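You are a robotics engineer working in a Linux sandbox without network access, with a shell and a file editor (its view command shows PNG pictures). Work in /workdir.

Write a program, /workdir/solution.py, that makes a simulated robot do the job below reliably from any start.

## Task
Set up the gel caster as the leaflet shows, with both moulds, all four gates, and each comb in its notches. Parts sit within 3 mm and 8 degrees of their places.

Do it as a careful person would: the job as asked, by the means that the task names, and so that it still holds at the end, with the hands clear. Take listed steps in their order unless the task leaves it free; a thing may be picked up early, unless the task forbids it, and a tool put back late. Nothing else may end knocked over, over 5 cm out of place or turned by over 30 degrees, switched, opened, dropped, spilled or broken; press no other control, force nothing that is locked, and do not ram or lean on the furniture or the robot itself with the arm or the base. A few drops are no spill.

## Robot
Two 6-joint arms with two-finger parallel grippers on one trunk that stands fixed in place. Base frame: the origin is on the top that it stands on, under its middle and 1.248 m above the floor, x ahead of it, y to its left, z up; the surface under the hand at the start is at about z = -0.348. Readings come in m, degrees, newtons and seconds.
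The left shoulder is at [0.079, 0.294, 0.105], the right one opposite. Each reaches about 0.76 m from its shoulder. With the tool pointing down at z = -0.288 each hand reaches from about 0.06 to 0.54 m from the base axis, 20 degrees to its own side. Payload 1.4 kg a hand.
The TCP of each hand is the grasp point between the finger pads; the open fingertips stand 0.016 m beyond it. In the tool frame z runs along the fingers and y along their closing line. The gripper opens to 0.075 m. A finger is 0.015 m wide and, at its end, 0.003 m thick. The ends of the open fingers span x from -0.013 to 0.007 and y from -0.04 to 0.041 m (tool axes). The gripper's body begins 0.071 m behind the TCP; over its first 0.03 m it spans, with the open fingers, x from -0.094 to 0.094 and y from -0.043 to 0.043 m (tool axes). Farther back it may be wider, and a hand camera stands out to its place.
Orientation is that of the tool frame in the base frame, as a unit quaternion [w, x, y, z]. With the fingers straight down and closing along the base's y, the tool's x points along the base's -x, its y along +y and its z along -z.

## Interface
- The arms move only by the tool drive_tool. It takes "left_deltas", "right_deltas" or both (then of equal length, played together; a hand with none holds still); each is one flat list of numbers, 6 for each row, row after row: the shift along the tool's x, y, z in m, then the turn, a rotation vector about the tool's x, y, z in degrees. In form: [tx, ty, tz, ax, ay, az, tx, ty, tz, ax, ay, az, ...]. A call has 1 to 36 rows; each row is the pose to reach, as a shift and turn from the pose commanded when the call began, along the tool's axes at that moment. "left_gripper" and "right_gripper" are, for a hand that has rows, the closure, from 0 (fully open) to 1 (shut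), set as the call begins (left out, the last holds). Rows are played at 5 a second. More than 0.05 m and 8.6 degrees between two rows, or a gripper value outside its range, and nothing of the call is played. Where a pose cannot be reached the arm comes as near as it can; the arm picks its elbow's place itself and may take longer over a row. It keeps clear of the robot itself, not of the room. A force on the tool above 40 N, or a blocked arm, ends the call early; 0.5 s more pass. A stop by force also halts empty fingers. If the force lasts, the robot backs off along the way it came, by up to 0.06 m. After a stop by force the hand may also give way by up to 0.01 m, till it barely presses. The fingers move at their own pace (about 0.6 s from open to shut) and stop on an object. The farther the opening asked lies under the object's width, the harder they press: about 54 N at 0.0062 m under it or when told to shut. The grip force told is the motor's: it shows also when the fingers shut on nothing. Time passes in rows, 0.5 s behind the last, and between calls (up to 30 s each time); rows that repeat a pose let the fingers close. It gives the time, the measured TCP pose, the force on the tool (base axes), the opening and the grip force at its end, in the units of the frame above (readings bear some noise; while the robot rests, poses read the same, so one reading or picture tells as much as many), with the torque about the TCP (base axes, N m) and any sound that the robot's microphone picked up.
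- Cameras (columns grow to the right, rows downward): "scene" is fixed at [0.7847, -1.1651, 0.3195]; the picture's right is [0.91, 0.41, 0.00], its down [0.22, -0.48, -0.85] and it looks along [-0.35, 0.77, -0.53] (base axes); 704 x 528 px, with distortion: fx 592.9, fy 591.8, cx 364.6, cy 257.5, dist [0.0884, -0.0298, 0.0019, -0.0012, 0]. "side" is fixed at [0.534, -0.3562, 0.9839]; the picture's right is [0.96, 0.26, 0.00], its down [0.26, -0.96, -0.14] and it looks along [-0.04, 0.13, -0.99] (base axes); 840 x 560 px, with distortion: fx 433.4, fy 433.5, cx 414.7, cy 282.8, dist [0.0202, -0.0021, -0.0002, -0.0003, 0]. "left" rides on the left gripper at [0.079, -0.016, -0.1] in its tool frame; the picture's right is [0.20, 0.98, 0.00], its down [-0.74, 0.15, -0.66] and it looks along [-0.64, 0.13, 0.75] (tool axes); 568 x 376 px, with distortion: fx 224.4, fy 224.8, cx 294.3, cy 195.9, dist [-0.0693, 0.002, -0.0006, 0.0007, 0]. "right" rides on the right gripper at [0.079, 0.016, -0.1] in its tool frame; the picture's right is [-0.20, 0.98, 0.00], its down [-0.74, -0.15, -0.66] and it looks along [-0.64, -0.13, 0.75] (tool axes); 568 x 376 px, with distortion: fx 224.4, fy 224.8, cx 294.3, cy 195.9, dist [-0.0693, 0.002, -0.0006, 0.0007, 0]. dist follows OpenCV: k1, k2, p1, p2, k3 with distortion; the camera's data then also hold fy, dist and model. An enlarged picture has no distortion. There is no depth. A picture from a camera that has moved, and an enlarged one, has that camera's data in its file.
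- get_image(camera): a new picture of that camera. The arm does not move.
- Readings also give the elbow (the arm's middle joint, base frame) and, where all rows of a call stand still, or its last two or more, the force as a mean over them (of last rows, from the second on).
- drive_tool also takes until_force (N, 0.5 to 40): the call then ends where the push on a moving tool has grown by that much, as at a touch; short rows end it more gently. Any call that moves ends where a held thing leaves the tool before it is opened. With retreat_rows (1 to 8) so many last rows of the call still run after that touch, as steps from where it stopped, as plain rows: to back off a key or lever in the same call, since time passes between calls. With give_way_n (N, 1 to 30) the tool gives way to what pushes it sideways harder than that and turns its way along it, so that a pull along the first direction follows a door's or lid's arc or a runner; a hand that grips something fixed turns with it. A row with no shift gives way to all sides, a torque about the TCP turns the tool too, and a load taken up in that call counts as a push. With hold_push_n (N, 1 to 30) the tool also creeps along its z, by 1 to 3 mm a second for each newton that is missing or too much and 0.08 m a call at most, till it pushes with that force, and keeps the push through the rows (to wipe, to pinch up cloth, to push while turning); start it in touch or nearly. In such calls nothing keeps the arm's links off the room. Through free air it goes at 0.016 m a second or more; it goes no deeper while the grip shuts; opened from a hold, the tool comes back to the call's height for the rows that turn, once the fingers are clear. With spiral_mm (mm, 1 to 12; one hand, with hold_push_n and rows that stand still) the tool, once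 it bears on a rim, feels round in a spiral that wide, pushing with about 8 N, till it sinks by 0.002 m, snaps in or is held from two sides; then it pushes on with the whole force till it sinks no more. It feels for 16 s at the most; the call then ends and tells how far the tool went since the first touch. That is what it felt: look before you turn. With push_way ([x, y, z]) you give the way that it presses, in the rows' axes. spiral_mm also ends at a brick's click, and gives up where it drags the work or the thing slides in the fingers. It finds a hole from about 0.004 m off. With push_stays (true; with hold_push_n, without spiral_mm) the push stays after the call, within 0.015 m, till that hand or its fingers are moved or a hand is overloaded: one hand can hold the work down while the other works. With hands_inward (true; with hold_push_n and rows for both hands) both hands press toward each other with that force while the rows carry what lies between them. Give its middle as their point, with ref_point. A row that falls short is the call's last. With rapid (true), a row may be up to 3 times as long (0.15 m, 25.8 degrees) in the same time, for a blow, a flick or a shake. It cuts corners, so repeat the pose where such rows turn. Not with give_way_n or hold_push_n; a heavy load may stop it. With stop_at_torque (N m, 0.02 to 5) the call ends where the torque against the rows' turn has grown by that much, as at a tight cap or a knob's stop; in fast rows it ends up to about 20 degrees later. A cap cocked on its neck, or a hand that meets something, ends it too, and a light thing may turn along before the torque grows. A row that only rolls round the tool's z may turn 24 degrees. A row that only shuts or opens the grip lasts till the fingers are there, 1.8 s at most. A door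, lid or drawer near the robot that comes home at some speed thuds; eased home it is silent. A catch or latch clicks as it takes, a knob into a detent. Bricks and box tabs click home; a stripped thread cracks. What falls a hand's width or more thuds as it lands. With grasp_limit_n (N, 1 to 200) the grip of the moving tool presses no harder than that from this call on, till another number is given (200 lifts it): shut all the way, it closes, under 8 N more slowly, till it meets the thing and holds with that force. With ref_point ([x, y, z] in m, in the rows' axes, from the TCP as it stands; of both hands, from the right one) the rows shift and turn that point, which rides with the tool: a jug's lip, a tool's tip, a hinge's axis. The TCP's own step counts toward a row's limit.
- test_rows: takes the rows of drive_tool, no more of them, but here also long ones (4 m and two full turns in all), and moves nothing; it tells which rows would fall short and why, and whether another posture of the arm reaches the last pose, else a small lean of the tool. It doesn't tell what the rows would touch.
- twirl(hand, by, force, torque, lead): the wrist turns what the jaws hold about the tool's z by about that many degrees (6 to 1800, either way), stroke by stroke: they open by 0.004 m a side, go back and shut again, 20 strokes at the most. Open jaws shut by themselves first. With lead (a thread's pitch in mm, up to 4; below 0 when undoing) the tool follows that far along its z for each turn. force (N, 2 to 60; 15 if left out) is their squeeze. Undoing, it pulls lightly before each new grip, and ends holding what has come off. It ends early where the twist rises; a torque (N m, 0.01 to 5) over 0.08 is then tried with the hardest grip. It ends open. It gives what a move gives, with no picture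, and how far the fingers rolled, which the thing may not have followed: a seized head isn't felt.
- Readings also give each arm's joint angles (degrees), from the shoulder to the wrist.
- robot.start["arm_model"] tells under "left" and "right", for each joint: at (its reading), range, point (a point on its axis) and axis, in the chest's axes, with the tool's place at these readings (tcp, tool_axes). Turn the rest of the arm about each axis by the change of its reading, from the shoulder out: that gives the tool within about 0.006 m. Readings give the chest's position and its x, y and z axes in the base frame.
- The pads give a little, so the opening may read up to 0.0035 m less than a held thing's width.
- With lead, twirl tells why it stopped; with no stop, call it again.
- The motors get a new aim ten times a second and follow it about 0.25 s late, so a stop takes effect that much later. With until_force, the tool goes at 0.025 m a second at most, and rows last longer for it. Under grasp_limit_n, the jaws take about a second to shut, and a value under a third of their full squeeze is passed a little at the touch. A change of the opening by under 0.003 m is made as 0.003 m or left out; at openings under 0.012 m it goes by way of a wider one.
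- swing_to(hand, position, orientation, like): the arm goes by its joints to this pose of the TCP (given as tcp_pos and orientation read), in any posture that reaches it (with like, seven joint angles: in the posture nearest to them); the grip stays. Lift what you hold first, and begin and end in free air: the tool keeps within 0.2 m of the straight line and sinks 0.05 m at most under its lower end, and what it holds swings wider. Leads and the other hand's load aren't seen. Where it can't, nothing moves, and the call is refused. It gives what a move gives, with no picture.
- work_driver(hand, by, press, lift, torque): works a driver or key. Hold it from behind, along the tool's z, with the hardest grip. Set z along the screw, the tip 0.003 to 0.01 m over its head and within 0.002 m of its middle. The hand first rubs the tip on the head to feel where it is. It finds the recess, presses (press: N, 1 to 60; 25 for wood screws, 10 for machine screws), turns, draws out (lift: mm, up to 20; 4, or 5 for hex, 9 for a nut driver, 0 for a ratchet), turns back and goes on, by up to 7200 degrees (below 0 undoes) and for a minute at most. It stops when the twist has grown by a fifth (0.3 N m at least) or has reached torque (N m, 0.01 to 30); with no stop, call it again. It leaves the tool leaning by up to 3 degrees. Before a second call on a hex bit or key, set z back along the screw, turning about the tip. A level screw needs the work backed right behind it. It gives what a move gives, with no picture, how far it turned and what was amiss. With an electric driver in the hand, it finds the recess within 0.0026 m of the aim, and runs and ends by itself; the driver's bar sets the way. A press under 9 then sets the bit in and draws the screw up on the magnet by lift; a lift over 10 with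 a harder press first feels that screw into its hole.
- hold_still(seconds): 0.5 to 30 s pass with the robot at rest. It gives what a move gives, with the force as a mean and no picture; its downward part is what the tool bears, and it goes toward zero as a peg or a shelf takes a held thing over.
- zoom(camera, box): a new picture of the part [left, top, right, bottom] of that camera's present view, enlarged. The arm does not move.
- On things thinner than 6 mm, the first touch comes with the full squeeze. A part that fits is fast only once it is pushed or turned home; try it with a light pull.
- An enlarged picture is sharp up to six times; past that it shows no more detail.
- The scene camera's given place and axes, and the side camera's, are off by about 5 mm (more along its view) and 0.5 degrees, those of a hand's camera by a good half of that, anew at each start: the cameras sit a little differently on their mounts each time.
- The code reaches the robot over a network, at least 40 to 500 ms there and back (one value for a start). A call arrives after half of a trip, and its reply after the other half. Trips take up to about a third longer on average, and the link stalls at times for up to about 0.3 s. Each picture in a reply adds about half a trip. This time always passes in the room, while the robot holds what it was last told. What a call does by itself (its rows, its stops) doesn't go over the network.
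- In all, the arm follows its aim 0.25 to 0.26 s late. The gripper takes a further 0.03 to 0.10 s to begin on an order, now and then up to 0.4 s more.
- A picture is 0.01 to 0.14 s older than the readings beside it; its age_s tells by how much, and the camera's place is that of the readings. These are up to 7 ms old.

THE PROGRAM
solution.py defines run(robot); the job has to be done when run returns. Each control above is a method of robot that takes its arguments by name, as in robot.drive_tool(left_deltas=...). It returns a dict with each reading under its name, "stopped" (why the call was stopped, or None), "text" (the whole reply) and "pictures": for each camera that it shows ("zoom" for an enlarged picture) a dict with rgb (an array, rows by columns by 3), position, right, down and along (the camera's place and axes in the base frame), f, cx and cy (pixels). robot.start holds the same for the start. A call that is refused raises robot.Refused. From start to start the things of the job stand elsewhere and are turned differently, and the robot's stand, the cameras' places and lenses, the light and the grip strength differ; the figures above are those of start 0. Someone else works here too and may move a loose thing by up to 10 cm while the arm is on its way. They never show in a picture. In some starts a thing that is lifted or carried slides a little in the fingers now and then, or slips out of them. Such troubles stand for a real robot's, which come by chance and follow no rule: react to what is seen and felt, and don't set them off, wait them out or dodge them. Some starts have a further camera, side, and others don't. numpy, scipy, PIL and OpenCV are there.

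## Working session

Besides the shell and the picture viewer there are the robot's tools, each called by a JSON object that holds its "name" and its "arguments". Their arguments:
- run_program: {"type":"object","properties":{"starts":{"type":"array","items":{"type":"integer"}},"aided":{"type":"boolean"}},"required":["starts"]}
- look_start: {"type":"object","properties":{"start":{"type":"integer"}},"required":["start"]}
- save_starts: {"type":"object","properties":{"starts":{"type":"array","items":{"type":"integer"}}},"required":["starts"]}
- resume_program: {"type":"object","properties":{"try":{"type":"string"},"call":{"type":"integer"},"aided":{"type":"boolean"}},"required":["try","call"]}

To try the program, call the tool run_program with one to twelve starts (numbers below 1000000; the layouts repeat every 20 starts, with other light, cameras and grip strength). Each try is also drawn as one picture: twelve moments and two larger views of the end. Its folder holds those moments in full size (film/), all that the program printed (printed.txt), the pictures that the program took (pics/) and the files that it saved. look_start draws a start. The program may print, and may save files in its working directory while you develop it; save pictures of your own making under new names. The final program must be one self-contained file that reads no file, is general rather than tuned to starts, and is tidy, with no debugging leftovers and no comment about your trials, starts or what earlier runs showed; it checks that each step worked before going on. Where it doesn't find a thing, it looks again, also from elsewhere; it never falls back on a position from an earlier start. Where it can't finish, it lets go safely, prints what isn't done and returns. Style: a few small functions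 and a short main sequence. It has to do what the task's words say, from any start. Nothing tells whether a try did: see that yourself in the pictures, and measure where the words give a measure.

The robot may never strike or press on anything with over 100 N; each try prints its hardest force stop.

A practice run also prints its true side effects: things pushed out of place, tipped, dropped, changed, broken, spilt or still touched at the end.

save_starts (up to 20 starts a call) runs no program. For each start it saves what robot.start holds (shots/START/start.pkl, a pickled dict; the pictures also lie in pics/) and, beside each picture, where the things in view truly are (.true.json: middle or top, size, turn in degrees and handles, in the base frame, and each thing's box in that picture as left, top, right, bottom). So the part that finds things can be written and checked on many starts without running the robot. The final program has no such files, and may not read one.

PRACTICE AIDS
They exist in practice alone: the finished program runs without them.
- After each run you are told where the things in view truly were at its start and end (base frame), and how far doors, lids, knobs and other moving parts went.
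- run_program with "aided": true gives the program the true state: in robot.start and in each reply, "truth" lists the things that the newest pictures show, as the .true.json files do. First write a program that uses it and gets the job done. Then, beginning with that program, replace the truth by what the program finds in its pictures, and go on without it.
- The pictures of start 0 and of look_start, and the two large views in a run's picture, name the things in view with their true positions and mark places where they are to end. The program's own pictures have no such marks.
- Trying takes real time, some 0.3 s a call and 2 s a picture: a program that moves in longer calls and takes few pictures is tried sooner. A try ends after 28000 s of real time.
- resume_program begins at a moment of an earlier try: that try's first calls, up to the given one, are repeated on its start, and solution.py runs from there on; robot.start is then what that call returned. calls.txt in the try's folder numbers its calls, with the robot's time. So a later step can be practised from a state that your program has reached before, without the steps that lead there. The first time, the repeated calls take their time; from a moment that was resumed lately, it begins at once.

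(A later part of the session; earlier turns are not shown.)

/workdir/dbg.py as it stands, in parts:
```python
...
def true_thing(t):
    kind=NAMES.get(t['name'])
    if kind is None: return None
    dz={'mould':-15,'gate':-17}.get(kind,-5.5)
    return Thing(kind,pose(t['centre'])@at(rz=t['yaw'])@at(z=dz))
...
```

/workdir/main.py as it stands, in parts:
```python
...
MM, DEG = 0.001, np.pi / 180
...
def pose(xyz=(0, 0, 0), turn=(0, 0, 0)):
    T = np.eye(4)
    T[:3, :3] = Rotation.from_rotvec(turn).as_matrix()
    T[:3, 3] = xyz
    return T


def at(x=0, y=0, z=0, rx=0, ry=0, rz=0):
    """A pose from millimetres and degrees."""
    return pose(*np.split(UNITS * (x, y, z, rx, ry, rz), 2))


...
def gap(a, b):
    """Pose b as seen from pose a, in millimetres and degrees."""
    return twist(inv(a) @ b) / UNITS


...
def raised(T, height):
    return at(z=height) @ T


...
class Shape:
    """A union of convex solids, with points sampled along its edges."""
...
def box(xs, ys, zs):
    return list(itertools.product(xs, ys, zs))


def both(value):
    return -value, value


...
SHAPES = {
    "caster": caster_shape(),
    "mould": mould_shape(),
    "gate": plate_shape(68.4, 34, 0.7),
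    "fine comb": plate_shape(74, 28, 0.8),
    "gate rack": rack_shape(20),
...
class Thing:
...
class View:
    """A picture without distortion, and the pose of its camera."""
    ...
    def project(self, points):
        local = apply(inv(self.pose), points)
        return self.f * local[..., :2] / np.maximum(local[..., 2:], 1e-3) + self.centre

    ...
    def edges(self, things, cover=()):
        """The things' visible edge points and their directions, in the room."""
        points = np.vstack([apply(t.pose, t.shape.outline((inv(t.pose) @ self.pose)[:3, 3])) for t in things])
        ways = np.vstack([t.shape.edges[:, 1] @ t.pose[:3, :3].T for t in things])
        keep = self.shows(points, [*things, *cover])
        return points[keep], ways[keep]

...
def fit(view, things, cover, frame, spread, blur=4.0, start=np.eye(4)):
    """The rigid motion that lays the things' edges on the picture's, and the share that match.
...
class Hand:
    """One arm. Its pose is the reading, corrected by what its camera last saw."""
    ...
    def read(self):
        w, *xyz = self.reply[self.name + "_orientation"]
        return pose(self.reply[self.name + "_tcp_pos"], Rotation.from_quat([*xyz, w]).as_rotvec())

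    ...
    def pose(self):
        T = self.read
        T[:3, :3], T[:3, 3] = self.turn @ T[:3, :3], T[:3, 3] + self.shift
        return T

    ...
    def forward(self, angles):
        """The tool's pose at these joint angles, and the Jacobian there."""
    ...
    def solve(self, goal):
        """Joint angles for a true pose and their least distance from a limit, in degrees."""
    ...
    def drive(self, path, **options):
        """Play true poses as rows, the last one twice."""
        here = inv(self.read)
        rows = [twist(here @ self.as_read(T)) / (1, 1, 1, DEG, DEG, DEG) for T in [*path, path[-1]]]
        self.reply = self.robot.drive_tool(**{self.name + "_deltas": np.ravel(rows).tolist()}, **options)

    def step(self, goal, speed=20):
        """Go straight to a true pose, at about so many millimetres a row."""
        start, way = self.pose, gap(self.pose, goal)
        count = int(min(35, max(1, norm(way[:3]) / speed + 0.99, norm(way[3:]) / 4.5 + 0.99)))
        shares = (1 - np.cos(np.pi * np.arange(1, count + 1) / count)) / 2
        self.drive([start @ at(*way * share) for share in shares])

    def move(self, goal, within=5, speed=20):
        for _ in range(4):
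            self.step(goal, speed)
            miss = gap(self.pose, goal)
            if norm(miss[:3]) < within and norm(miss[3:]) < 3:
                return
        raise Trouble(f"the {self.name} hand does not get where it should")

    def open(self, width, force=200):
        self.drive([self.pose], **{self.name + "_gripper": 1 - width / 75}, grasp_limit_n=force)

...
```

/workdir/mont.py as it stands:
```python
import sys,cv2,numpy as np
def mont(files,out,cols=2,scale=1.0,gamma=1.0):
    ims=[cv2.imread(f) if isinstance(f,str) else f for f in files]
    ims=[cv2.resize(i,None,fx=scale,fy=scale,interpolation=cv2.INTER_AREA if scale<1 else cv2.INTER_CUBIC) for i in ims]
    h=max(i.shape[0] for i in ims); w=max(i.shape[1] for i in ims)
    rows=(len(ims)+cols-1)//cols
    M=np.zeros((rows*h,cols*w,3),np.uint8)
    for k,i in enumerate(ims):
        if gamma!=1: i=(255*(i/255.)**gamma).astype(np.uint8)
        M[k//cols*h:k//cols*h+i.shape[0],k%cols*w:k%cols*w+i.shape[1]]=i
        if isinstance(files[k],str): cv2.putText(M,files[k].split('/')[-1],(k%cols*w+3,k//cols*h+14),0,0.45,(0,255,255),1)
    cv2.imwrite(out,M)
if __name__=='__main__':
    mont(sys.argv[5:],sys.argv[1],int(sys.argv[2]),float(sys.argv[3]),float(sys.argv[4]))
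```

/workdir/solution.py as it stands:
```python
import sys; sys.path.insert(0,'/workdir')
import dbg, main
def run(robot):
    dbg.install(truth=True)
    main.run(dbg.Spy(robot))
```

View /workdir/v/a.png

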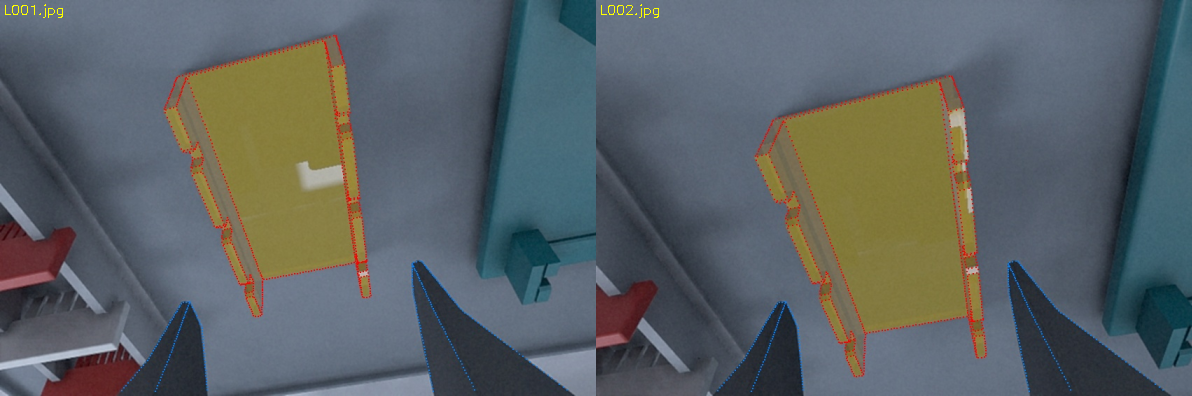

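```bash
cd /workdir && awk '/PICK .* mould/{c++} c==2' runs/012_start4/printed.txt | head -24 | cut -c1-170
cat > t10.py <<'E'
import pickle,sys,numpy as np
from main import *
np.set_printoptions(formatter={'float':lambda v:'%6.2f'%v},linewidth=200)
def series(run,start,hand):
    class R: pass
    r=R(); r.start=pickle.load(open(f'shots/{start}/start.pkl','rb')); H=Hand(r,hand)
    D=[d for d in pickle.load(open(f'runs/{run}/drives.pkl','rb'))]
    cmd=H.read.copy(); out=[]
    for n,(h,d,rep,st) in enumerate(D):
        if h!=hand: continue
        cmd=cmd@pose(d[-1,:3],d[-1,3:]*DEG); H.reply=rep
        qc=H.solve(cmd)[0]/DEG; qr=H.solve(H.read)[0]/DEG; qj=np.array(rep[hand+'_joint angles'])[H.real]
        out.append((n,len(d),qc,qr,qj,cmd.copy(),H.read,np.array(rep[hand+'_contact_force'])))
    return out
if __name__=='__main__':
    o=series(sys.argv[1],int(sys.argv[2]),sys.argv[3]); a,b=int(sys.argv[4]),int(sys.argv[5])
    for p,c in zip(o[a:b],o[a+1:b+1]):
        print(c[0],c[1],'dc',c[2]-p[2],'dr',c[3]-p[3],'r-c',c[3]-c[2])
E
python3 t10.py 012_start2 2 right 48 80
```

```text
PICK right mould [297.0 105.0 4.0] lean -25
   #45 r rows 2 d [0.0 0.0 0.0 -0.0 0.0 -0.0] F [-0.8 -0.4 -1.3] w 74.9 g 0  
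   #46 r rows 4 d [-1.0 -2.0 -48.3 -0.0 -0.0 0.0] F [1.2 -0.2 -1.2] w 74.9 g 0  
   #47 r rows 7 d [2.5 138.8 -6.0 -0.4 -20.9 0.3] F [-1.9 -3.7 -2.3] w 74.9 g 0  
   #48 r rows 3 d [10.9 0.5 33.7 0.6 -0.3 0.5] F [1.4 3.7 -0.1] w 74.9 g 0  
   #49 r rows 2 d [-2.2 3.0 -2.0 -0.9 -0.5 0.2] F [0.3 1.3 -0.6] w 74.9 g 0  
 L18 #50 r mould sc 0.80 corr [-8.0 12.9 2.0 2.7 -2.0 -0.2]
   #51 r rows 3 d [7.4 -2.2 27.8 0.9 -0.9 -0.2] F [1.0 3.0 -0.1] w 74.9 g 0  right hand out of reach, approached as far as the arm can: row 1 (row 1: the arm would meet t
 L19 #52 r mould sc 0.80 corr [-6.9 13.0 2.2 2.8 -2.2 -0.3]
 L20 #53 r mould sc 0.80 corr [-6.8 13.1 2.2 2.8 -2.2 -0.3]
   #54 r rows 2 d [5.2 -1.8 16.7 0.5 -0.4 -0.2] F [1.8 3.1 0.9] w 74.9 g 0  right hand out of reach, approached as far as the arm can: row 1 (row 1: the arm would meet th
 L21 #55 r mould sc 0.80 corr [-7.0 12.8 2.1 2.8 -2.0 -0.3]
   #56 r rows 2 d [5.2 -1.8 16.7 0.5 -0.4 -0.2] F [0.9 2.2 0.7] w 74.9 g 0  right hand out of reach, approached as far as the arm can: row 1 (row 1: the arm would meet th
 L22 #57 r mould sc 0.80 corr [-7.0 12.8 2.1 2.8 -2.0 -0.3]
   #58 r rows 2 d [5.2 -1.8 16.7 0.5 -0.4 -0.2] F [1.6 3.1 1.3] w 74.9 g 0  right hand out of reach, approached as far as the arm can: row 1 (row 1: the arm would meet th
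 L23 #59 r mould sc 0.80 corr [-7.0 12.8 2.1 2.8 -2.0 -0.3]
   #60 r rows 2 d [5.2 -1.8 16.7 0.5 -0.3 -0.2] F [1.1 3.2 0.9] w 74.9 g 0  right hand out of reach, approached as far as the arm can: row 1 (row 1: the arm would meet th
 L24 #61 r mould sc 0.80 corr [-7.0 12.8 2.1 2.8 -2.0 -0.3]
   #62 r rows 2 d [5.2 -1.8 16.7 0.5 -0.4 -0.2] F [1.4 2.9 0.6] w 74.9 g 0  right hand out of reach, approached as far as the arm can: row 1 (row 1: the arm would meet th
 L25 #63 r mould sc 0.80 corr [-7.0 12.8 2.1 2.7 -2.0 -0.3]
   #64 r rows 2 d [5.2 -1.8 16.7 0.5 -0.3 -0.2] F [1.5 3.6 1.4] w 74.9 g 0  right hand out of reach, approached as far as the arm can: row 1 (row 1: the arm would meet th
 L26 #65 r mould sc 0.80 corr [-7.0 12.8 2.1 2.8 -2.0 -0.3]
   #66 r rows 2 d [5.2 -1.8 16.7 0.5 -0.4 -0.2] F [1.9 2.9 0.6] w 74.9 g 0  right hand out of reach, approached as far as the arm can: row 1 (row 1: the arm would meet th
 L27 #67 r mould sc 0.80 corr [-7.0 12.8 2.1 2.8 -2.0 -0.3]
75 2 dc [ -0.00   0.00  -0.00   0.00   0.00   0.00] dr [ -0.02  -0.31   0.86  -0.68  -0.10   0.02] r-c [  0.01   0.01   0.72   0.10   0.21   0.26]
76 4 dc [ -0.01 -10.23   9.97   0.27  -0.00  -0.01] dr [ -0.10  -9.85   9.02  -0.21  -0.08  -0.13] r-c [ -0.08   0.39  -0.23  -0.37   0.14   0.14]
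77 16 dc [-36.38 -28.58  69.05 -19.62   6.65 -40.43] dr [-36.37 -28.82  69.33 -18.92   5.92 -40.16] r-c [ -0.08   0.15   0.05   0.32  -0.60   0.41]
78 2 dc [  0.03   4.05  -1.46  -3.34   0.56  -0.21] dr [  0.20   3.49  -1.37  -3.10   0.90  -0.09] r-c [  0.09  -0.41   0.14   0.57  -0.26   0.53]
79 3 dc [ -0.27   7.40  -4.11  -2.84  -0.79  -0.52] dr [ -0.32   7.53  -4.00  -3.12  -0.07  -0.45] r-c [  0.04  -0.28   0.25   0.30   0.46   0.60]
80 2 dc [  0.24   0.66  -0.38  -0.36  -0.33   0.27] dr [  0.13   0.84  -0.62  -0.42  -0.13  -0.08] r-c [ -0.06  -0.11   0.01   0.23   0.66   0.24]
81 2 dc [  0.24   0.10   0.09  -0.10  -0.26   0.27] dr [  0.25  -0.04   0.12   0.07  -0.30  -0.01] r-c [ -0.05  -0.25   0.04   0.41   0.61  -0.03]
82 4 dc [  0.15   5.28  -3.41  -1.96  -0.03   0.50] dr [  0.05   5.11  -3.41  -1.95  -0.28   0.08] r-c [ -0.15  -0.41   0.05   0.42   0.36  -0.46]
83 2 dc [ -0.02   0.12   0.10  -0.01   0.16   0.27] dr [  0.13   0.20   0.20  -0.12  -0.06   0.17] r-c [ -0.01  -0.33   0.15   0.32   0.14  -0.56]
84 2 dc [  0.00   0.00  -0.00   0.00  -0.00   0.00] dr [  0.04   0.02  -0.01  -0.20   0.04   0.23] r-c [  0.04  -0.31   0.14   0.11   0.18  -0.33]
85 6 dc [ -0.02  -7.49   4.52   2.97  -0.00  -0.02] dr [  0.00  -6.87   4.43   2.19  -0.03  -0.05] r-c [  0.06   0.30   0.04  -0.66   0.15  -0.35]
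86 4 dc [ -0.02  -9.03   4.06   4.97  -0.00  -0.02] dr [  0.01  -8.86   3.95   4.91   0.00   0.01] r-c [  0.09   0.47  -0.07  -0.72   0.15  -0.32]
87 17 dc [ 48.41  27.87 -70.57  33.95   5.73  49.28] dr [ 48.07  26.63 -69.55  33.77   5.16  48.96] r-c [ -0.26  -0.77   0.95  -0.90  -0.43  -0.64]
88 3 dc [  0.52   4.47  -3.29  -0.57   0.79   0.44] dr [  0.67   4.18  -2.71  -0.01   0.83   0.65] r-c [ -0.10  -1.06   1.53  -0.35  -0.39  -0.43]
89 2 dc [ -0.15   0.31  -0.62  -0.55  -0.02  -0.21] dr [ -0.04   0.63  -1.06  -0.37   0.12  -0.06] r-c [  0.01  -0.74   1.08  -0.17  -0.25  -0.29]
90 2 dc [  0.28  -0.13   2.50  -2.55   1.43   0.86] dr [  0.23   0.38   1.55  -1.80   1.34   0.44] r-c [ -0.03  -0.23   0.13   0.59  -0.34  -0.71]
91 2 dc [ -0.02  -0.57   1.92  -2.31  -0.16   0.24] dr [ -0.08  -0.25   2.06  -2.29   0.04   0.19] r-c [ -0.10   0.09   0.26   0.60  -0.14  -0.76]
92 2 dc [ -0.04  -0.65   0.76  -0.93  -0.42  -0.16] dr [  0.04  -0.46   0.80  -1.02  -0.12   0.34] r-c [ -0.02   0.28   0.30   0.51   0.15  -0.27]
93 2 dc [  0.08   0.90  -2.44   2.10   0.09  -0.03] dr [  0.10   0.02  -1.39   0.39  -0.04  -0.08] r-c [ -0.00  -0.61   1.35  -1.21   0.03  -0.32]
94 2 dc [  0.01   1.00  -1.64   1.96  -0.02  -0.01] dr [  0.07   0.86  -2.00   2.27   0.13  -0.02] r-c [  0.06  -0.75   0.98  -0.89   0.17  -0.33]
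95 2 dc [ -0.18  -1.52   4.28  -3.49  -0.52  -0.13] dr [ -0.24  -1.09   4.52  -2.49  -0.20  -0.05] r-c [ -0.00  -0.32   1.21   0.10   0.50  -0.24]
96 2 dc [  0.01   1.05  -3.34   2.20   0.08  -0.08] dr [ -0.00   0.55  -3.48   1.36   0.02   0.03] r-c [ -0.01  -0.82   1.07  -0.74   0.44  -0.13]
97 2 dc [ -0.23  -1.13   3.56  -2.73  -0.60  -0.20] dr [ -0.14  -0.29   3.03  -1.64  -0.72   0.09] r-c [  0.08   0.02   0.53   0.35   0.32   0.16]
98 2 dc [  0.02   0.51  -2.13   1.55   0.48  -0.11] dr [  0.03   0.15  -1.60   0.14   0.05  -0.12] r-c [  0.09  -0.35   1.07  -1.06  -0.11   0.15]
99 3 dc [ -0.00   1.47  -2.07   1.45   0.45  -0.02] dr [  0.06   1.33  -2.80   2.19   0.38   0.06] r-c [  0.16  -0.49   0.34  -0.31  -0.17   0.23]
100 4 dc [ -0.15   0.44   1.98  -2.92  -0.21  -0.18] dr [ -0.26   0.38   2.01  -1.93  -0.16   0.05] r-c [  0.05  -0.55   0.36   0.67  -0.12   0.46]
101 4 dc [  0.04   2.35  -2.67  -0.13  -0.11  -0.33] dr [  0.04   2.09  -2.90   0.53  -0.15  -0.09] r-c [  0.06  -0.81   0.13   1.34  -0.16   0.70]
102 6 dc [ -0.57  -0.63   6.30  -8.89  -1.46  -0.27] dr [ -0.57  -1.55   6.75  -8.52  -1.81  -0.11] r-c [  0.06  -1.73   0.58   1.71  -0.51   0.87]
103 2 dc [  0.00  -0.00   0.00  -0.00   0.00   0.00] dr [ -0.10   1.07   0.40  -1.56   0.21  -0.60] r-c [ -0.04  -0.66   0.99   0.15  -0.30   0.27]
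104 4 dc [  0.02  -6.36   6.15   0.20   0.01   0.02] dr [  0.07  -5.85   5.93  -0.34  -0.02   0.10] r-c [  0.01  -0.16   0.76  -0.40  -0.33   0.34]
105 2 dc [  0.00   0.00   0.00  -0.00   0.00   0.00] dr [ -0.01  -0.09   0.27   0.04   0.29  -0.06] r-c [  0.01  -0.25   1.03  -0.36  -0.04   0.28]
106 4 dc [  0.01  -8.53   6.37   2.17   0.00   0.01] dr [  0.00  -7.98   5.15   2.13  -0.05  -0.26] r-c [ -0.00   0.31  -0.19  -0.40  -0.09   0.01]
```

```bash
cd /workdir && cat > exp_hop.py <<'E'
import sys; sys.path.insert(0,'/workdir')
from main import *
np.set_printoptions(formatter={'float':lambda v:'%5.2f'%v},linewidth=200)
def run(robot):
    H=Hand(robot,'right'); L=Hand(robot,'left'); rng=np.random.default_rng(0)
    bench=abs(H.read[1,3])>0.25
    z=0.13 if bench else -0.22
    L.move(pose((0.3,0.4,0.13))@at(ry=180),10)
    P=[(0.3,0.146,-15),(0.406,0.146,-30),(0.35,-0.02,-5),(0.3,-0.28,-5)] if not bench else [(0.243,0.03,-15),(0.35,0.03,-15),(0.35,-0.15,-5),(0.24,-0.35,-5)]
    for x,y,lean in P:
        G=pose((x,y,z))@at(rz=90)@at(ry=180+lean)
        H.move(raised(G,20),10)
        G=raised(G,-40)
        q0=H.solve(G)[0]; rate=(H.solve(raised(G,-1))[0]-q0)/DEG
        print('pose',x,y,lean,'q',q0/DEG,'rate/10mm',rate*10)
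        for mode in ('plain','hop','joint','jointslow'):
            H.step(raised(G,15)); H.step(G,5); errs=[];drops=[]
            for k in range(7):
                goal=at(*rng.uniform(-2,2,2))@G; 
                if mode=='plain': path=[goal]
                elif mode=='hop': path=[raised(goal,h) for h in(10,10,6,3,1,0)]
                else:
                    q=H.solve(goal)[0]; T,J=H.forward(q)
                    s=np.where(abs(rate)>0.01,np.sign(rate),1)
                    d=s*np.maximum(abs(rate)*10,(0.4,0.8,0.8,1.4,1.2,1.2))*DEG
                    path=[H.forward(q-d*f)[0] for f in ((1,1,0.6,0.3,0.1,0) if mode=='joint' else (1,1,0.8,0.6,0.45,0.3,0.2,0.1,0.05,0))]
                    top=(path[0][:3,3]-goal[:3,3])/MM
                H.drive(path)
                if k: errs.append(np.r_[(H.read[:3,3]-goal[:3,3])/MM,gap(goal,H.read)[3:]])
            for k in range(3):
                a=H.read; H.drive([raised(a,-h) for h in(1.5,4.5,6)]); drops.append((H.read[:3,3]-a[:3,3])/MM)
            print('  %-9s rms'%mode,np.sqrt(np.mean(np.square(errs),0)),'drops',np.ravel(drops),top if mode=='joint' else '')
E
cp solution.py sol_dev.py; cp exp_hop.py solution.py
```

```text
(no output)
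```

{"name": "run_program", "arguments": {"starts": [2,4]}}

```text
start 2: the program ran to its end; ended at 357 s after 197 calls; force stops 0; side effects: none; picture: runs/013_start2/film.png
truly, at the start (base frame, m): gel mould middle [0.353, -0.105, -0.329], turned 90.0 degrees; casting gate middle [0.409, -0.23, -0.316], turned 90.0 degrees; coarse comb middle [0.409, 0.41, -0.315], turned 90.0 degrees; casting gate middle [0.365, -0.23, -0.316], turned 90.0 degrees; fine comb middle [0.365, 0.41, -0.315], turned 90.0 degrees; gel mould middle [0.353, 0.285, -0.329], turned 90.0 degrees; casting gate middle [0.321, -0.23, -0.316], turned 90.0 degrees; fine comb middle [0.277, 0.41, -0.315], turned 90.0 degrees; casting gate middle [0.277, -0.23, -0.316], turned 90.0 degrees; coarse comb middle [0.321, 0.41, -0.315], turned 90.0 degrees; foil cap middle [0.035, -0.175, -0.182], turned -85.0 degrees
truly, at the end (base frame, m): gel mould middle [0.353, -0.105, -0.329], turned 90.0 degrees; casting gate middle [0.409, -0.23, -0.316], turned 90.0 degrees; coarse comb middle [0.409, 0.41, -0.315], turned 90.0 degrees; casting gate middle [0.365, -0.23, -0.316], turned 90.0 degrees; fine comb middle [0.365, 0.41, -0.315], turned 90.0 degrees; gel mould middle [0.353, 0.285, -0.329], turned 90.0 degrees; casting gate middle [0.321, -0.23, -0.316], turned 90.0 degrees; fine comb middle [0.277, 0.41, -0.315], turned 90.0 degrees; casting gate middle [0.277, -0.23, -0.316], turned 90.0 degrees; coarse comb middle [0.321, 0.41, -0.315], turned 90.0 degrees; gate holder middle [0.343, -0.23, -0.334], turned 90.0 degrees; conical flask middle [0.035, -0.175, -0.26], turned -85.0 degrees; foil cap middle [0.035, -0.175, -0.182], turned -85.0 degrees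; leaflet middle [0.254, -0.61, -0.215], turned 99.0 degrees; gel kit tray middle [0.343, 0.09, -0.342], turned 90.0 degrees; gel caster middle [0.362, 0.09, -0.325], turned 90.0 degrees
truly, parts that move: film box flap turns from 0 (shut) to 120 (open) degrees: 16 at the start, 16 to 16 on the way, 16 at the end
pose 0.3 0.146 -15 q [61.66 84.59 54.44 27.69 82.97 -27.60] rate/10mm [ 0.00  1.93 -1.60 -0.32  0.00  0.00]
  plain     rms [ 1.60  3.28  2.78  0.36  0.77  0.17] drops [ 2.30  2.80  0.40 -0.40 -0.30 -6.00  0.30  1.60 -6.00] 
  hop       rms [ 1.12  1.87  0.70  0.18  0.33  0.12] drops [ 0.60  1.20 -6.30 -1.20 -2.50 -5.60  0.40  2.10 -5.30] 
  joint     rms [ 0.75  0.86  0.45  0.18  0.24  0.10] drops [-0.70 -0.80 -6.30  0.00  1.20 -6.60  0.40  0.10 -6.00] [-1.37 -4.19  9.71]
  jointslow rms [ 1.18  1.87  1.13  0.16  0.25  0.19] drops [-0.20 -0.60 -6.00 -0.70 -0.90 -6.20  0.40 -0.20 -5.80] 
pose 0.406 0.146 -30 q [49.18 90.07 44.89 21.42 70.95 -36.88] rate/10mm [ 0.00  2.18 -2.20  0.02  0.00  0.00]
  plain     rms [ 2.52  2.97  3.34  0.34  0.59  0.44] drops [ 2.70  2.60 -1.60 -1.00 -0.30 -6.50  0.20 -0.30 -5.50] 
  hop       rms [ 1.31  1.01  0.66  0.17  0.16  0.28] drops [-1.00 -0.40 -6.80  0.00 -0.30 -5.10  0.10  0.30 -6.90] 
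  joint     rms [ 1.18  1.11  0.75  0.15  0.25  0.13] drops [-0.10  0.30 -6.80  0.70  0.20 -5.70 -0.40 -0.10 -5.70] [ 4.81  3.78 12.22]
  jointslow rms [ 0.21  0.59  1.04  0.11  0.22  0.10] drops [-0.40 -0.40 -5.00  0.10 -0.70 -6.60 -0.10  1.00 -6.30] 
pose 0.35 -0.02 -5 q [46.81 71.78 85.95 18.60 86.60 -43.16] rate/10mm [-0.00  1.84 -1.10 -0.74  0.00 -0.00]
  plain     rms [ 1.28  1.58  0.84  0.28  0.26  0.29] drops [ 0.50 -0.30 -2.00 -2.00 -1.10 -6.90  0.70 -0.20 -6.40] 
  hop       rms [ 0.73  0.98  0.37  0.15  0.20  0.15] drops [ 0.20  0.10 -5.80 -0.10  0.90 -5.80 -0.60 -1.60 -6.50] 
  joint     rms [ 0.80  0.48  1.01  0.13  0.20  0.12] drops [-1.00 -1.10 -6.10  0.40 -0.20 -5.50 -1.30 -0.40 -5.80] [-1.71 -1.74  9.76]
  jointslow rms [ 0.53  0.63  0.42  0.20  0.17  0.20] drops [-0.10 -0.60 -7.00 -0.40  0.60 -5.90 -0.10 -0.20 -5.60] 
pose 0.3 -0.28 -5 q [11.54 60.31 134.73 -16.07 85.11 -78.50] rate/10mm [-0.00  2.53 -1.22 -1.31 -0.00 -0.00]
  plain     rms [ 2.32  0.90  0.44  0.48  0.12  0.22] drops [-1.00 -0.80 -5.00  0.60  0.50 -6.60  0.50  0.30 -6.10] 
  hop       rms [ 0.41  0.92  0.40  0.17  0.06  0.45] drops [-0.40  0.30 -6.60  1.20  0.70 -5.20 -0.30 -0.10 -6.50] 
  joint     rms [ 0.44  0.51  0.47  0.15  0.11  0.11] drops [-0.10  0.00 -5.90  0.10  0.50 -5.80  0.70 -0.50 -6.90] [-0.27  1.69  9.38]
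  jointslow rms [ 0.44  0.47  0.55  0.21  0.16  0.05] drops [ 0.40  0.20 -5.00  0.50 -0.10 -6.20 -0.60 -0.10 -6.90]

start 4: the program ran to its end; ended at 365 s after 197 calls; force stops 0; side effects: caster leaflet is still touched; picture: runs/013_start4/film.png
truly, at the start (base frame, m): gel mould middle [0.297, 0.105, 0.019], turned -90.0 degrees; casting gate middle [0.241, 0.23, 0.032], turned -90.0 degrees; coarse comb middle [0.241, -0.41, 0.033], turned -90.0 degrees; casting gate middle [0.285, 0.23, 0.032], turned -90.0 degrees; fine comb middle [0.285, -0.41, 0.033], turned -90.0 degrees; gel mould middle [0.297, -0.285, 0.019], turned -90.0 degrees; casting gate middle [0.329, 0.23, 0.032], turned -90.0 degrees; fine comb middle [0.373, -0.41, 0.033], turned -90.0 degrees; casting gate middle [0.373, 0.23, 0.032], turned -90.0 degrees; coarse comb middle [0.329, -0.41, 0.033], turned -90.0 degrees; gate holder middle [0.307, 0.23, 0.014], turned -90.0 degrees; comb holder middle [0.307, -0.41, 0.02], turned -90.0 degrees; gel caster middle [0.288, -0.09, 0.023], turned -90.0 degrees; gel kit tray middle [0.307, -0.09, 0.006], turned -90.0 degrees; leaflet middle [0.26, 0.607, 0.133], turned -68.0 degrees; foil cap middle [0.615, 0.175, 0.166], turned 95.0 degrees
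truly, at the end (base frame, m): gel mould middle [0.297, 0.105, 0.019], turned -90.0 degrees; casting gate middle [0.241, 0.23, 0.032], turned -90.0 degrees; coarse comb middle [0.241, -0.41, 0.033], turned -90.0 degrees; casting gate middle [0.285, 0.23, 0.032], turned -90.0 degrees; fine comb middle [0.285, -0.41, 0.033], turned -90.0 degrees; gel mould middle [0.297, -0.285, 0.019], turned -90.0 degrees; casting gate middle [0.329, 0.23, 0.032], turned -90.0 degrees; fine comb middle [0.373, -0.41, 0.033], turned -90.0 degrees; casting gate middle [0.373, 0.23, 0.032], turned -90.0 degrees; coarse comb middle [0.329, -0.41, 0.033], turned -90.0 degrees; comb holder middle [0.307, -0.41, 0.02], turned -90.0 degrees; gate holder middle [0.307, 0.23, 0.014], turned -90.0 degrees; leaflet middle [0.253, 0.65, 0.133], turned -66.0 degrees; gel caster middle [0.288, -0.09, 0.023], turned -90.0 degrees; gel kit tray middle [0.307, -0.09, 0.006], turned -90.0 degrees; rear unit fourth drawer middle [0.09, -0.45, -0.216], slid to 0.0 (shut 0.0, open 0.3)
truly, parts that move: rear unit fourth drawer slides from 0 (shut) to 300 (open) mm: 0 at the start, 0 to 0 on the way, 0 at the end
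pose 0.243 0.03 -15 q [60.97 19.75 88.38 58.80 82.74 -28.29] rate/10mm [-0.00  0.18  2.04 -2.22 -0.00 -0.00]
  plain     rms [ 0.80  0.90  1.48  0.15  0.37  0.18] drops [-1.90 -2.40 -4.50  0.50 -0.60 -5.50  0.10  1.30 -3.80] 
  hop       rms [ 0.58  0.38  1.16  0.14  0.21  0.17] drops [ 0.30  0.40 -5.30  0.10  0.70 -6.30 -0.30 -0.70 -6.80] 
  joint     rms [ 0.67  0.73  0.40  0.12  0.15  0.07] drops [-0.30 -0.40 -3.80 -0.10  0.50 -6.70 -0.20 -0.60 -7.60] [ 0.08  0.29 13.92]
  jointslow rms [ 0.36  0.36  0.75  0.12  0.20  0.23] drops [ 0.20  1.40 -4.80 -0.20 -0.80 -5.90  0.00  0.00 -6.20] 
pose 0.35 0.03 -15 q [48.68 35.47 64.94 68.34 80.14 -40.44] rate/10mm [-0.00 -0.16  2.53 -2.37 -0.00 -0.00]
  plain     rms [ 0.81  0.65  1.50  0.16  0.25  0.17] drops [-0.80 -1.40 -5.00 -0.20 -0.40 -6.40  0.30  0.40 -5.70] 
  hop       rms [ 0.68  0.74  2.49  0.16  0.18  0.12] drops [ 0.50  0.50 -5.20 -0.30 -0.20 -6.70  0.20  0.30 -5.30] 
  joint     rms [ 0.83  0.19  0.66  0.15  0.15  0.05] drops [ 0.30  0.30 -5.30 -0.80 -0.70 -6.50  0.20  0.50 -4.70] [ 0.36  0.07  5.28]
  jointslow rms [ 0.60  0.32  0.94  0.24  0.20  0.19] drops [ 0.10  1.00 -7.80 -0.20 -0.80 -6.10 -0.10 -0.10 -5.00] 
pose 0.35 -0.15 -5 q [31.80 14.79 95.08 67.62 85.77 -58.19] rate/10mm [ 0.00  0.24  1.98 -2.22  0.00  0.00]
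  plain     rms [ 0.87  1.02  0.89  0.22  0.15  0.12] drops [-0.70 -0.20 -6.30  0.10  0.30 -4.40 -0.20  0.00 -6.10] 
  hop       rms [ 0.50  0.48  0.74  0.12  0.11  0.13] drops [ 0.80 -0.20 -4.90  0.10 -0.30 -6.40  0.40  0.30 -6.50] 
  joint     rms [ 0.60  0.63  0.35  0.07  0.13  0.22] drops [ 0.50  0.20 -5.40  0.60  0.00 -5.30 -0.10 -0.30 -6.60] [-0.00  0.92 12.50]
  jointslow rms [ 0.32  0.28  0.44  0.28  0.15  0.17] drops [ 0.30 -0.30 -6.80 -0.10  0.30 -5.80 -0.40 -0.10 -5.70] 
pose 0.24 -0.35 -5 q [-6.35 -19.77 128.06 72.34 85.12 -96.46] rate/10mm [ 0.00  0.19  2.15 -2.35  0.00  0.00]
  plain     rms [ 1.12  0.66  0.42  0.21  0.15  0.47] drops [-0.40  0.20 -5.60 -0.20 -0.80 -6.40 -0.20  0.10 -6.20] 
  hop       rms [ 0.92  0.59  1.16  0.05  0.19  0.42] drops [-0.50  0.30 -5.20  0.90  0.20 -5.40 -0.80  0.20 -7.70] 
  joint     rms [ 0.66  0.38  0.44  0.14  0.11  0.15] drops [ 0.40  0.00 -5.50 -0.30 -0.10 -6.70  0.30  0.30 -5.60] [ 0.79  2.30 11.17]
  jointslow rms [ 0.74  0.66  0.69  0.15  0.14  0.17] drops [-0.40  0.10 -6.60 -0.50 -0.70 -6.00  0.20  0.00 -6.50]
```

```bash
cd /workdir && cp sol_dev.py solution.py && cat > t11.py <<'E'
import glob,pickle,sys,dbg
from main import *
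def load(f):
    d=pickle.load(open(f,'rb')); v=View.__new__(View)
    v.rgb=cv2.imdecode(d['jpg'],1); v.f=d['f']; v.centre=d['centre']; v.pose=d['cam']; v.size=np.array(v.rgb.shape[1::-1])
    v.tone=cv2.GaussianBlur(10*np.sqrt(v.rgb.astype(np.float32)+4),(0,0),0.8); d['view']=v
    d['fingers']=[Thing('finger'+s,d['pose']@at(y=k*d['width']/2)) for s,k in(('+',1),('-',-1))]
    d['grp']=[Thing(k,T) for k,T in d['group']]
    return d
def err(d,P):
    tt=[(norm(p.pose[:3,3]-P[:3,3]),p,t) for t in d['truth'] for p in [dbg.true_thing(t)] if p and p.kind==d['held']]
    _,p,t=min(tt,key=lambda a:a[0]); T=p.pose if abs(gap(P,p.pose)[5])<90 else p.pose@at(rz=180)
    h=17 if d['held']=='gate' else 15 if d['held']=='mould' else 5.5
    return np.r_[gap(P@at(z=h),T@at(z=h))[:3],t['tilt']-np.degrees(np.arccos(min(1,P[2,2])))]
if __name__=='__main__':
  for run in sys.argv[1:]:
    last=None; acc=[]
    def flush():
        if acc:
            a=np.array(acc); print(last[0],last[1],len(a),'prior',a[:,:4].mean(0),'fit',a[:,4:8].mean(0),'sd',a[:,4:8].std(0),'slid',a[:,8:14].mean(0),'sc %.2f'%a[:,14].mean())
    for f in sorted(glob.glob(f'runs/{run}/L*.pkl')):
        d=pickle.load(open(f,'rb'))
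        if not d['held'] or d['group'][0][0]!='caster': flush(); acc=[]; continue
        P=d['pose']@d['taken']
        if (inv(d['group'][0][1])@P)[2,3]/MM<{'mould':14,'gate':17}.get(d['held'],36)+24: continue
        d=load(f); last=(f[-8:-4],d['held'])
        mo,sc=fit(d['view'],[Thing(d['held'],P)],d['fingers']+d['grp'],d['pose'],(3,0.3,3,0.4,4,0.4))
        acc.append(np.r_[err(d,P),err(d,mo@P),gap(P,mo@P),sc])
E
python3 t11.py 012_start2 012_start4
```

```text
L016 mould 10 prior [-0.0 -0.1 -0.1 -0.4] fit [0.1 -0.0 -0.3 -0.3] sd [0.4 0.3 0.3 0.3] slid [-0.1 0.0 0.2 0.4 0.2 0.2] sc 0.79
L029 mould 5 prior [-0.2 0.1 0.7 -0.4] fit [-0.0 0.0 0.3 -0.3] sd [0.1 0.3 0.2 0.0] slid [-0.2 0.0 0.4 0.1 0.1 -0.1] sc 0.78
L044 gate 4 prior [-1.7 0.3 0.3 0.2] fit [-1.5 0.5 0.2 0.3] sd [0.3 0.4 0.6 0.5] slid [-0.3 -0.3 0.1 -0.3 0.1 0.1] sc 0.73
L066 gate 10 prior [-1.4 0.3 0.6 -0.4] fit [-1.6 0.4 0.3 0.1] sd [0.6 0.2 0.5 1.1] slid [0.8 -0.2 0.4 -0.3 -1.6 0.3] sc 0.74
L081 gate 4 prior [-1.8 0.2 1.5 0.4] fit [-0.9 0.2 -0.6 0.6] sd [0.1 0.2 0.3 0.1] slid [-0.7 -0.0 2.0 -0.3 -0.9 0.3] sc 0.73
L102 gate 6 prior [-1.3 0.4 1.1 0.6] fit [-0.8 0.5 0.6 0.6] sd [0.5 0.2 0.2 0.7] slid [-0.2 -0.2 0.5 -0.3 -0.8 0.3] sc 0.74
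L120 fine comb 5 prior [0.3 0.3 0.1 0.4] fit [-0.5 -0.1 -0.7 0.6] sd [0.3 0.3 0.3 0.4] slid [0.8 0.4 0.8 0.2 0.2 0.0] sc 0.78
L136 fine comb 5 prior [0.3 0.3 0.4 0.5] fit [-0.4 -0.0 0.0 0.2] sd [0.4 0.2 0.3 0.4] slid [0.7 0.4 0.4 0.2 0.4 -0.1] sc 0.79
L154 coarse comb 6 prior [-1.1 0.4 -0.6 0.3] fit [-1.1 -0.1 -1.1 0.5] sd [0.2 0.3 0.3 0.3] slid [-0.0 0.6 0.5 0.4 0.3 -0.2] sc 0.79
L173 coarse comb 6 prior [0.1 0.4 0.1 -0.2] fit [-0.3 -0.1 -0.6 0.6] sd [0.1 0.2 0.3 0.3] slid [0.4 0.6 0.6 0.4 0.8 -0.2] sc 0.80
L013 mould 4 prior [-0.1 -0.1 -0.1 -0.2] fit [-0.2 -0.1 -0.3 -0.2] sd [0.2 0.1 0.4 0.1] slid [0.0 0.0 0.2 0.0 0.1 -0.2] sc 0.79
L044 mould 9 prior [-112.1 -2.7 -32.0 -1.4] fit [-111.0 0.2 -33.2 -1.3] sd [2.9 3.1 7.6 0.4] slid [-0.9 -1.5 0.3 -1.2 0.5 0.5] sc 0.20
L068 gate 10 prior [-0.5 0.7 -0.1 0.6] fit [-0.5 0.6 -0.2 0.5] sd [0.7 0.4 0.7 0.9] slid [-0.0 0.2 0.1 0.1 0.4 -0.1] sc 0.74
L087 gate 7 prior [-1.0 0.4 0.1 -0.3] fit [-1.1 0.3 0.4 -0.3] sd [0.2 0.3 0.3 0.1] slid [0.1 0.1 -0.3 0.2 -0.2 -0.2] sc 0.69
L103 gate 5 prior [-1.8 0.1 1.4 -0.3] fit [-1.6 0.0 0.7 -0.4] sd [0.3 0.1 0.3 0.1] slid [-0.1 0.1 0.7 0.2 -0.2 -0.1] sc 0.72
L126 gate 10 prior [1.1 -0.4 -0.0 -0.1] fit [-0.5 -0.3 0.4 1.0] sd [0.3 0.3 0.5 1.5] slid [2.3 0.0 -0.3 0.3 -2.3 -0.2] sc 0.72
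L142 coarse comb 5 prior [0.4 0.1 0.1 0.4] fit [-0.4 0.3 -1.3 0.5] sd [0.3 0.3 0.4 0.5] slid [0.8 -0.3 1.4 -0.3 0.7 0.2] sc 0.79
L158 coarse comb 5 prior [-0.6 0.2 0.1 0.5] fit [-0.1 0.4 -0.3 0.4] sd [0.3 0.3 0.2 0.6] slid [-0.5 -0.2 0.4 -0.2 0.1 0.2] sc 0.81
L175 fine comb 7 prior [0.3 0.9 -1.1 0.7] fit [0.3 0.9 -0.8 0.4] sd [0.2 0.1 0.4 0.4] slid [0.0 -0.1 -0.3 -0.1 0.2 0.1] sc 0.80
L190 fine comb 4 prior [0.2 1.3 -1.1 0.6] fit [-1.4 1.7 -3.2 0.3] sd [0.3 0.4 0.2 0.4] slid [1.7 -0.5 2.1 -0.1 0.5 0.1] sc 0.80
```

```bash
cd /workdir && cat > t12.py <<'E'
from t11 import *
from mont import mont
ims=[]
for f,k in (('runs/012_start2/L062.pkl',None),('runs/012_start4/L066.pkl',None),('runs/012_start2/L037.pkl',2),('runs/012_start2/L037.pkl',3)):
    d=load(f); v=d['view']
    if k is None:
        P=d['pose']@d['taken']; t=Thing('gate',P)
        t.pose=fit(v,[t],d['fingers']+d['grp'],d['pose'],(3,0.3,3,0.4,4,0.4))[0]@P
    else: t=d['grp'][k]
    pts,_=v.edges([t],d['fingers']); uv=v.project(pts); c=uv.mean(0).astype(int); x0,y0=max(0,c[0]-45),max(0,int(uv[:,1].min())-10)
    im=(255*(v.rgb[y0:y0+160,x0:x0+85,::-1]/255.)**0.5).astype(np.uint8); im=cv2.resize(im,None,fx=4,fy=4,interpolation=cv2.INTER_CUBIC); ims.append(im.copy())
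    for u,w in (uv-(x0,y0)+.5)*4-.5: cv2.circle(im,(int(round(u)),int(round(w))),1,(0,0,255),-1)
    ims.append(im)
mont(ims,'v/a.png',4)
E
python3 t12.py
```

```text
(no output)
```

View /workdir/v/a.png

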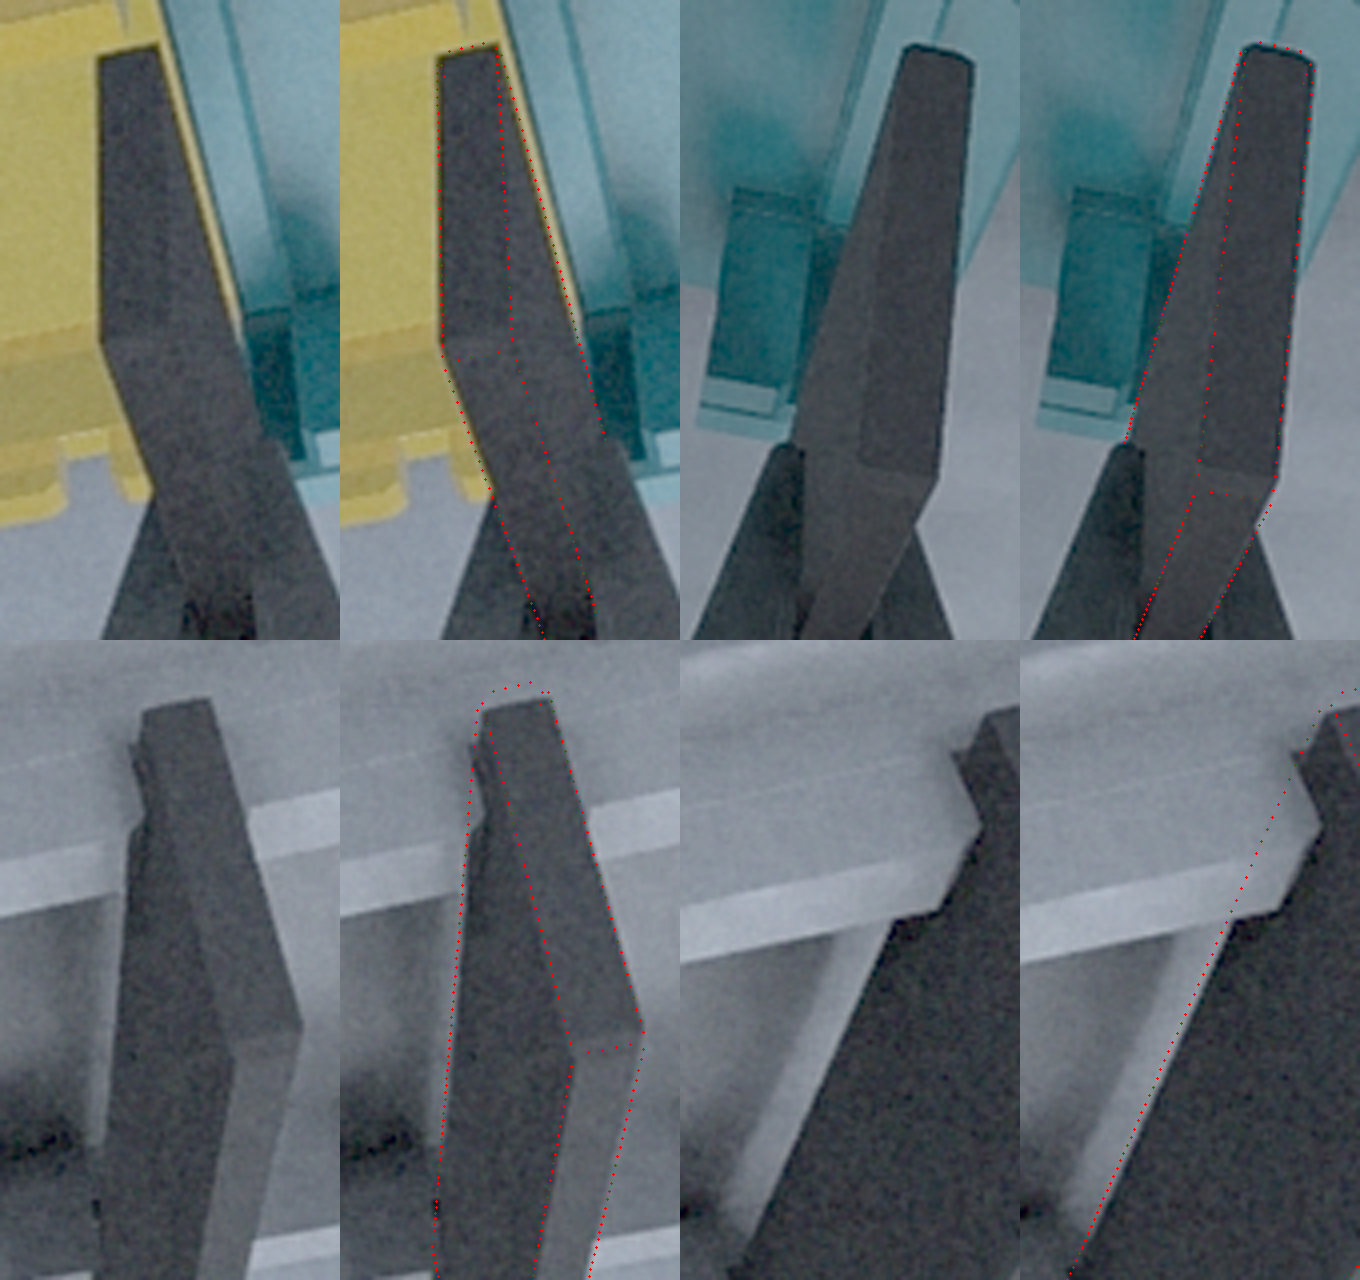

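```bash
cd /workdir && cat > t13.py <<'E'
from t11 import *
import main
R=[load(f) for f in ['runs/012_start2/L%03d.pkl'%k for k in (35,36,37,52,53)]+['runs/012_start4/L%03d.pkl'%k for k in (53,54,55)]]
R=[d for d in R if d['grp'][0].kind=='gate rack' and not d['held']]; print(len(R))
Hs=[load(f) for f in ['runs/012_start2/L%03d.pkl'%k for k in (42,43,61,62,64,79,80,99,101)]+['runs/012_start4/L%03d.pkl'%k for k in (62,64,66,83,85,100,102,120,122)]]
def gate(L,t,c,r=0):
    return Shape([box(both(L-r),both(t-r),(c+r/2,34-c-r/2))+box(both(L-c-r/2),both(t-r),(r,34-r))],1.0,r)
for L,t,c,r in [(34,2.5,0.01,0.7),(34,2.5,1,0),(34,2.5,1.5,0),(34,2.5,2,0),(34,2.5,2.5,0),(34,2.4,1.5,0),(34,2.5,1.5,0.3),(34,2.5,2,0.3)]:
    main.SHAPES['gate']=gate(L,t,c,r); sc=[];e=[];hs=[]
    for d in R:
        G=[Thing(k,T) for k,T in d['group']]
        mo,s=fit(d['view'],G,d['fingers'],d['pose'],[2]*3+[1]*3)
        sc.append(fit(d['view'],[Thing(g.kind,mo@g.pose) for g in G[1:]],d['fingers']+[Thing(G[0].kind,mo@G[0].pose)],d['pose'],[.01]*6,1)[1])
    for d in Hs:
        P=d['pose']@d['taken']
        mo,s=fit(d['view'],[Thing('gate',P)],d['fingers']+d['grp'],d['pose'],(3,0.3,3,0.4,4,0.4)); e.append(err(d,mo@P)); hs.append(s)
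    print(L,t,c,r,'rack %.3f held %.3f'%(np.mean(sc),np.mean(hs)),np.mean(e,0).round(2).tolist(),np.std(e,0))
E
python3 t13.py
```

```text
8
34 2.5 0.01 0.7 rack 0.741 held 0.725 [-1.69, 0.2, 0.49, -0.3] [0.6 0.4 0.5 1.0]
34 2.5 1 0 rack 0.731 held 0.742 [-1.6, 0.23, 1.17, -0.12] [0.6 0.5 0.3 0.7]
34 2.5 1.5 0 rack 0.730 held 0.735 [-1.09, 0.21, 0.87, -0.3] [0.6 0.4 0.4 0.6]
34 2.5 2 0 rack 0.724 held 0.729 [-0.61, 0.21, 0.61, -0.64] [0.6 0.4 0.5 0.6]
34 2.5 2.5 0 rack 0.716 held 0.725 [-0.44, 0.23, 0.93, -1.23] [0.8 0.4 0.7 0.8]
34 2.4 1.5 0 rack 0.753 held 0.732 [-0.61, 0.22, 0.37, -0.29] [0.6 0.4 0.4 0.6]
34 2.5 1.5 0.3 rack 0.756 held 0.733 [-0.81, 0.22, 0.78, -0.35] [0.7 0.4 0.5 0.6]
34 2.5 2 0.3 rack 0.750 held 0.728 [-0.53, 0.22, 0.75, -0.9] [0.8 0.4 0.6 0.8]
```

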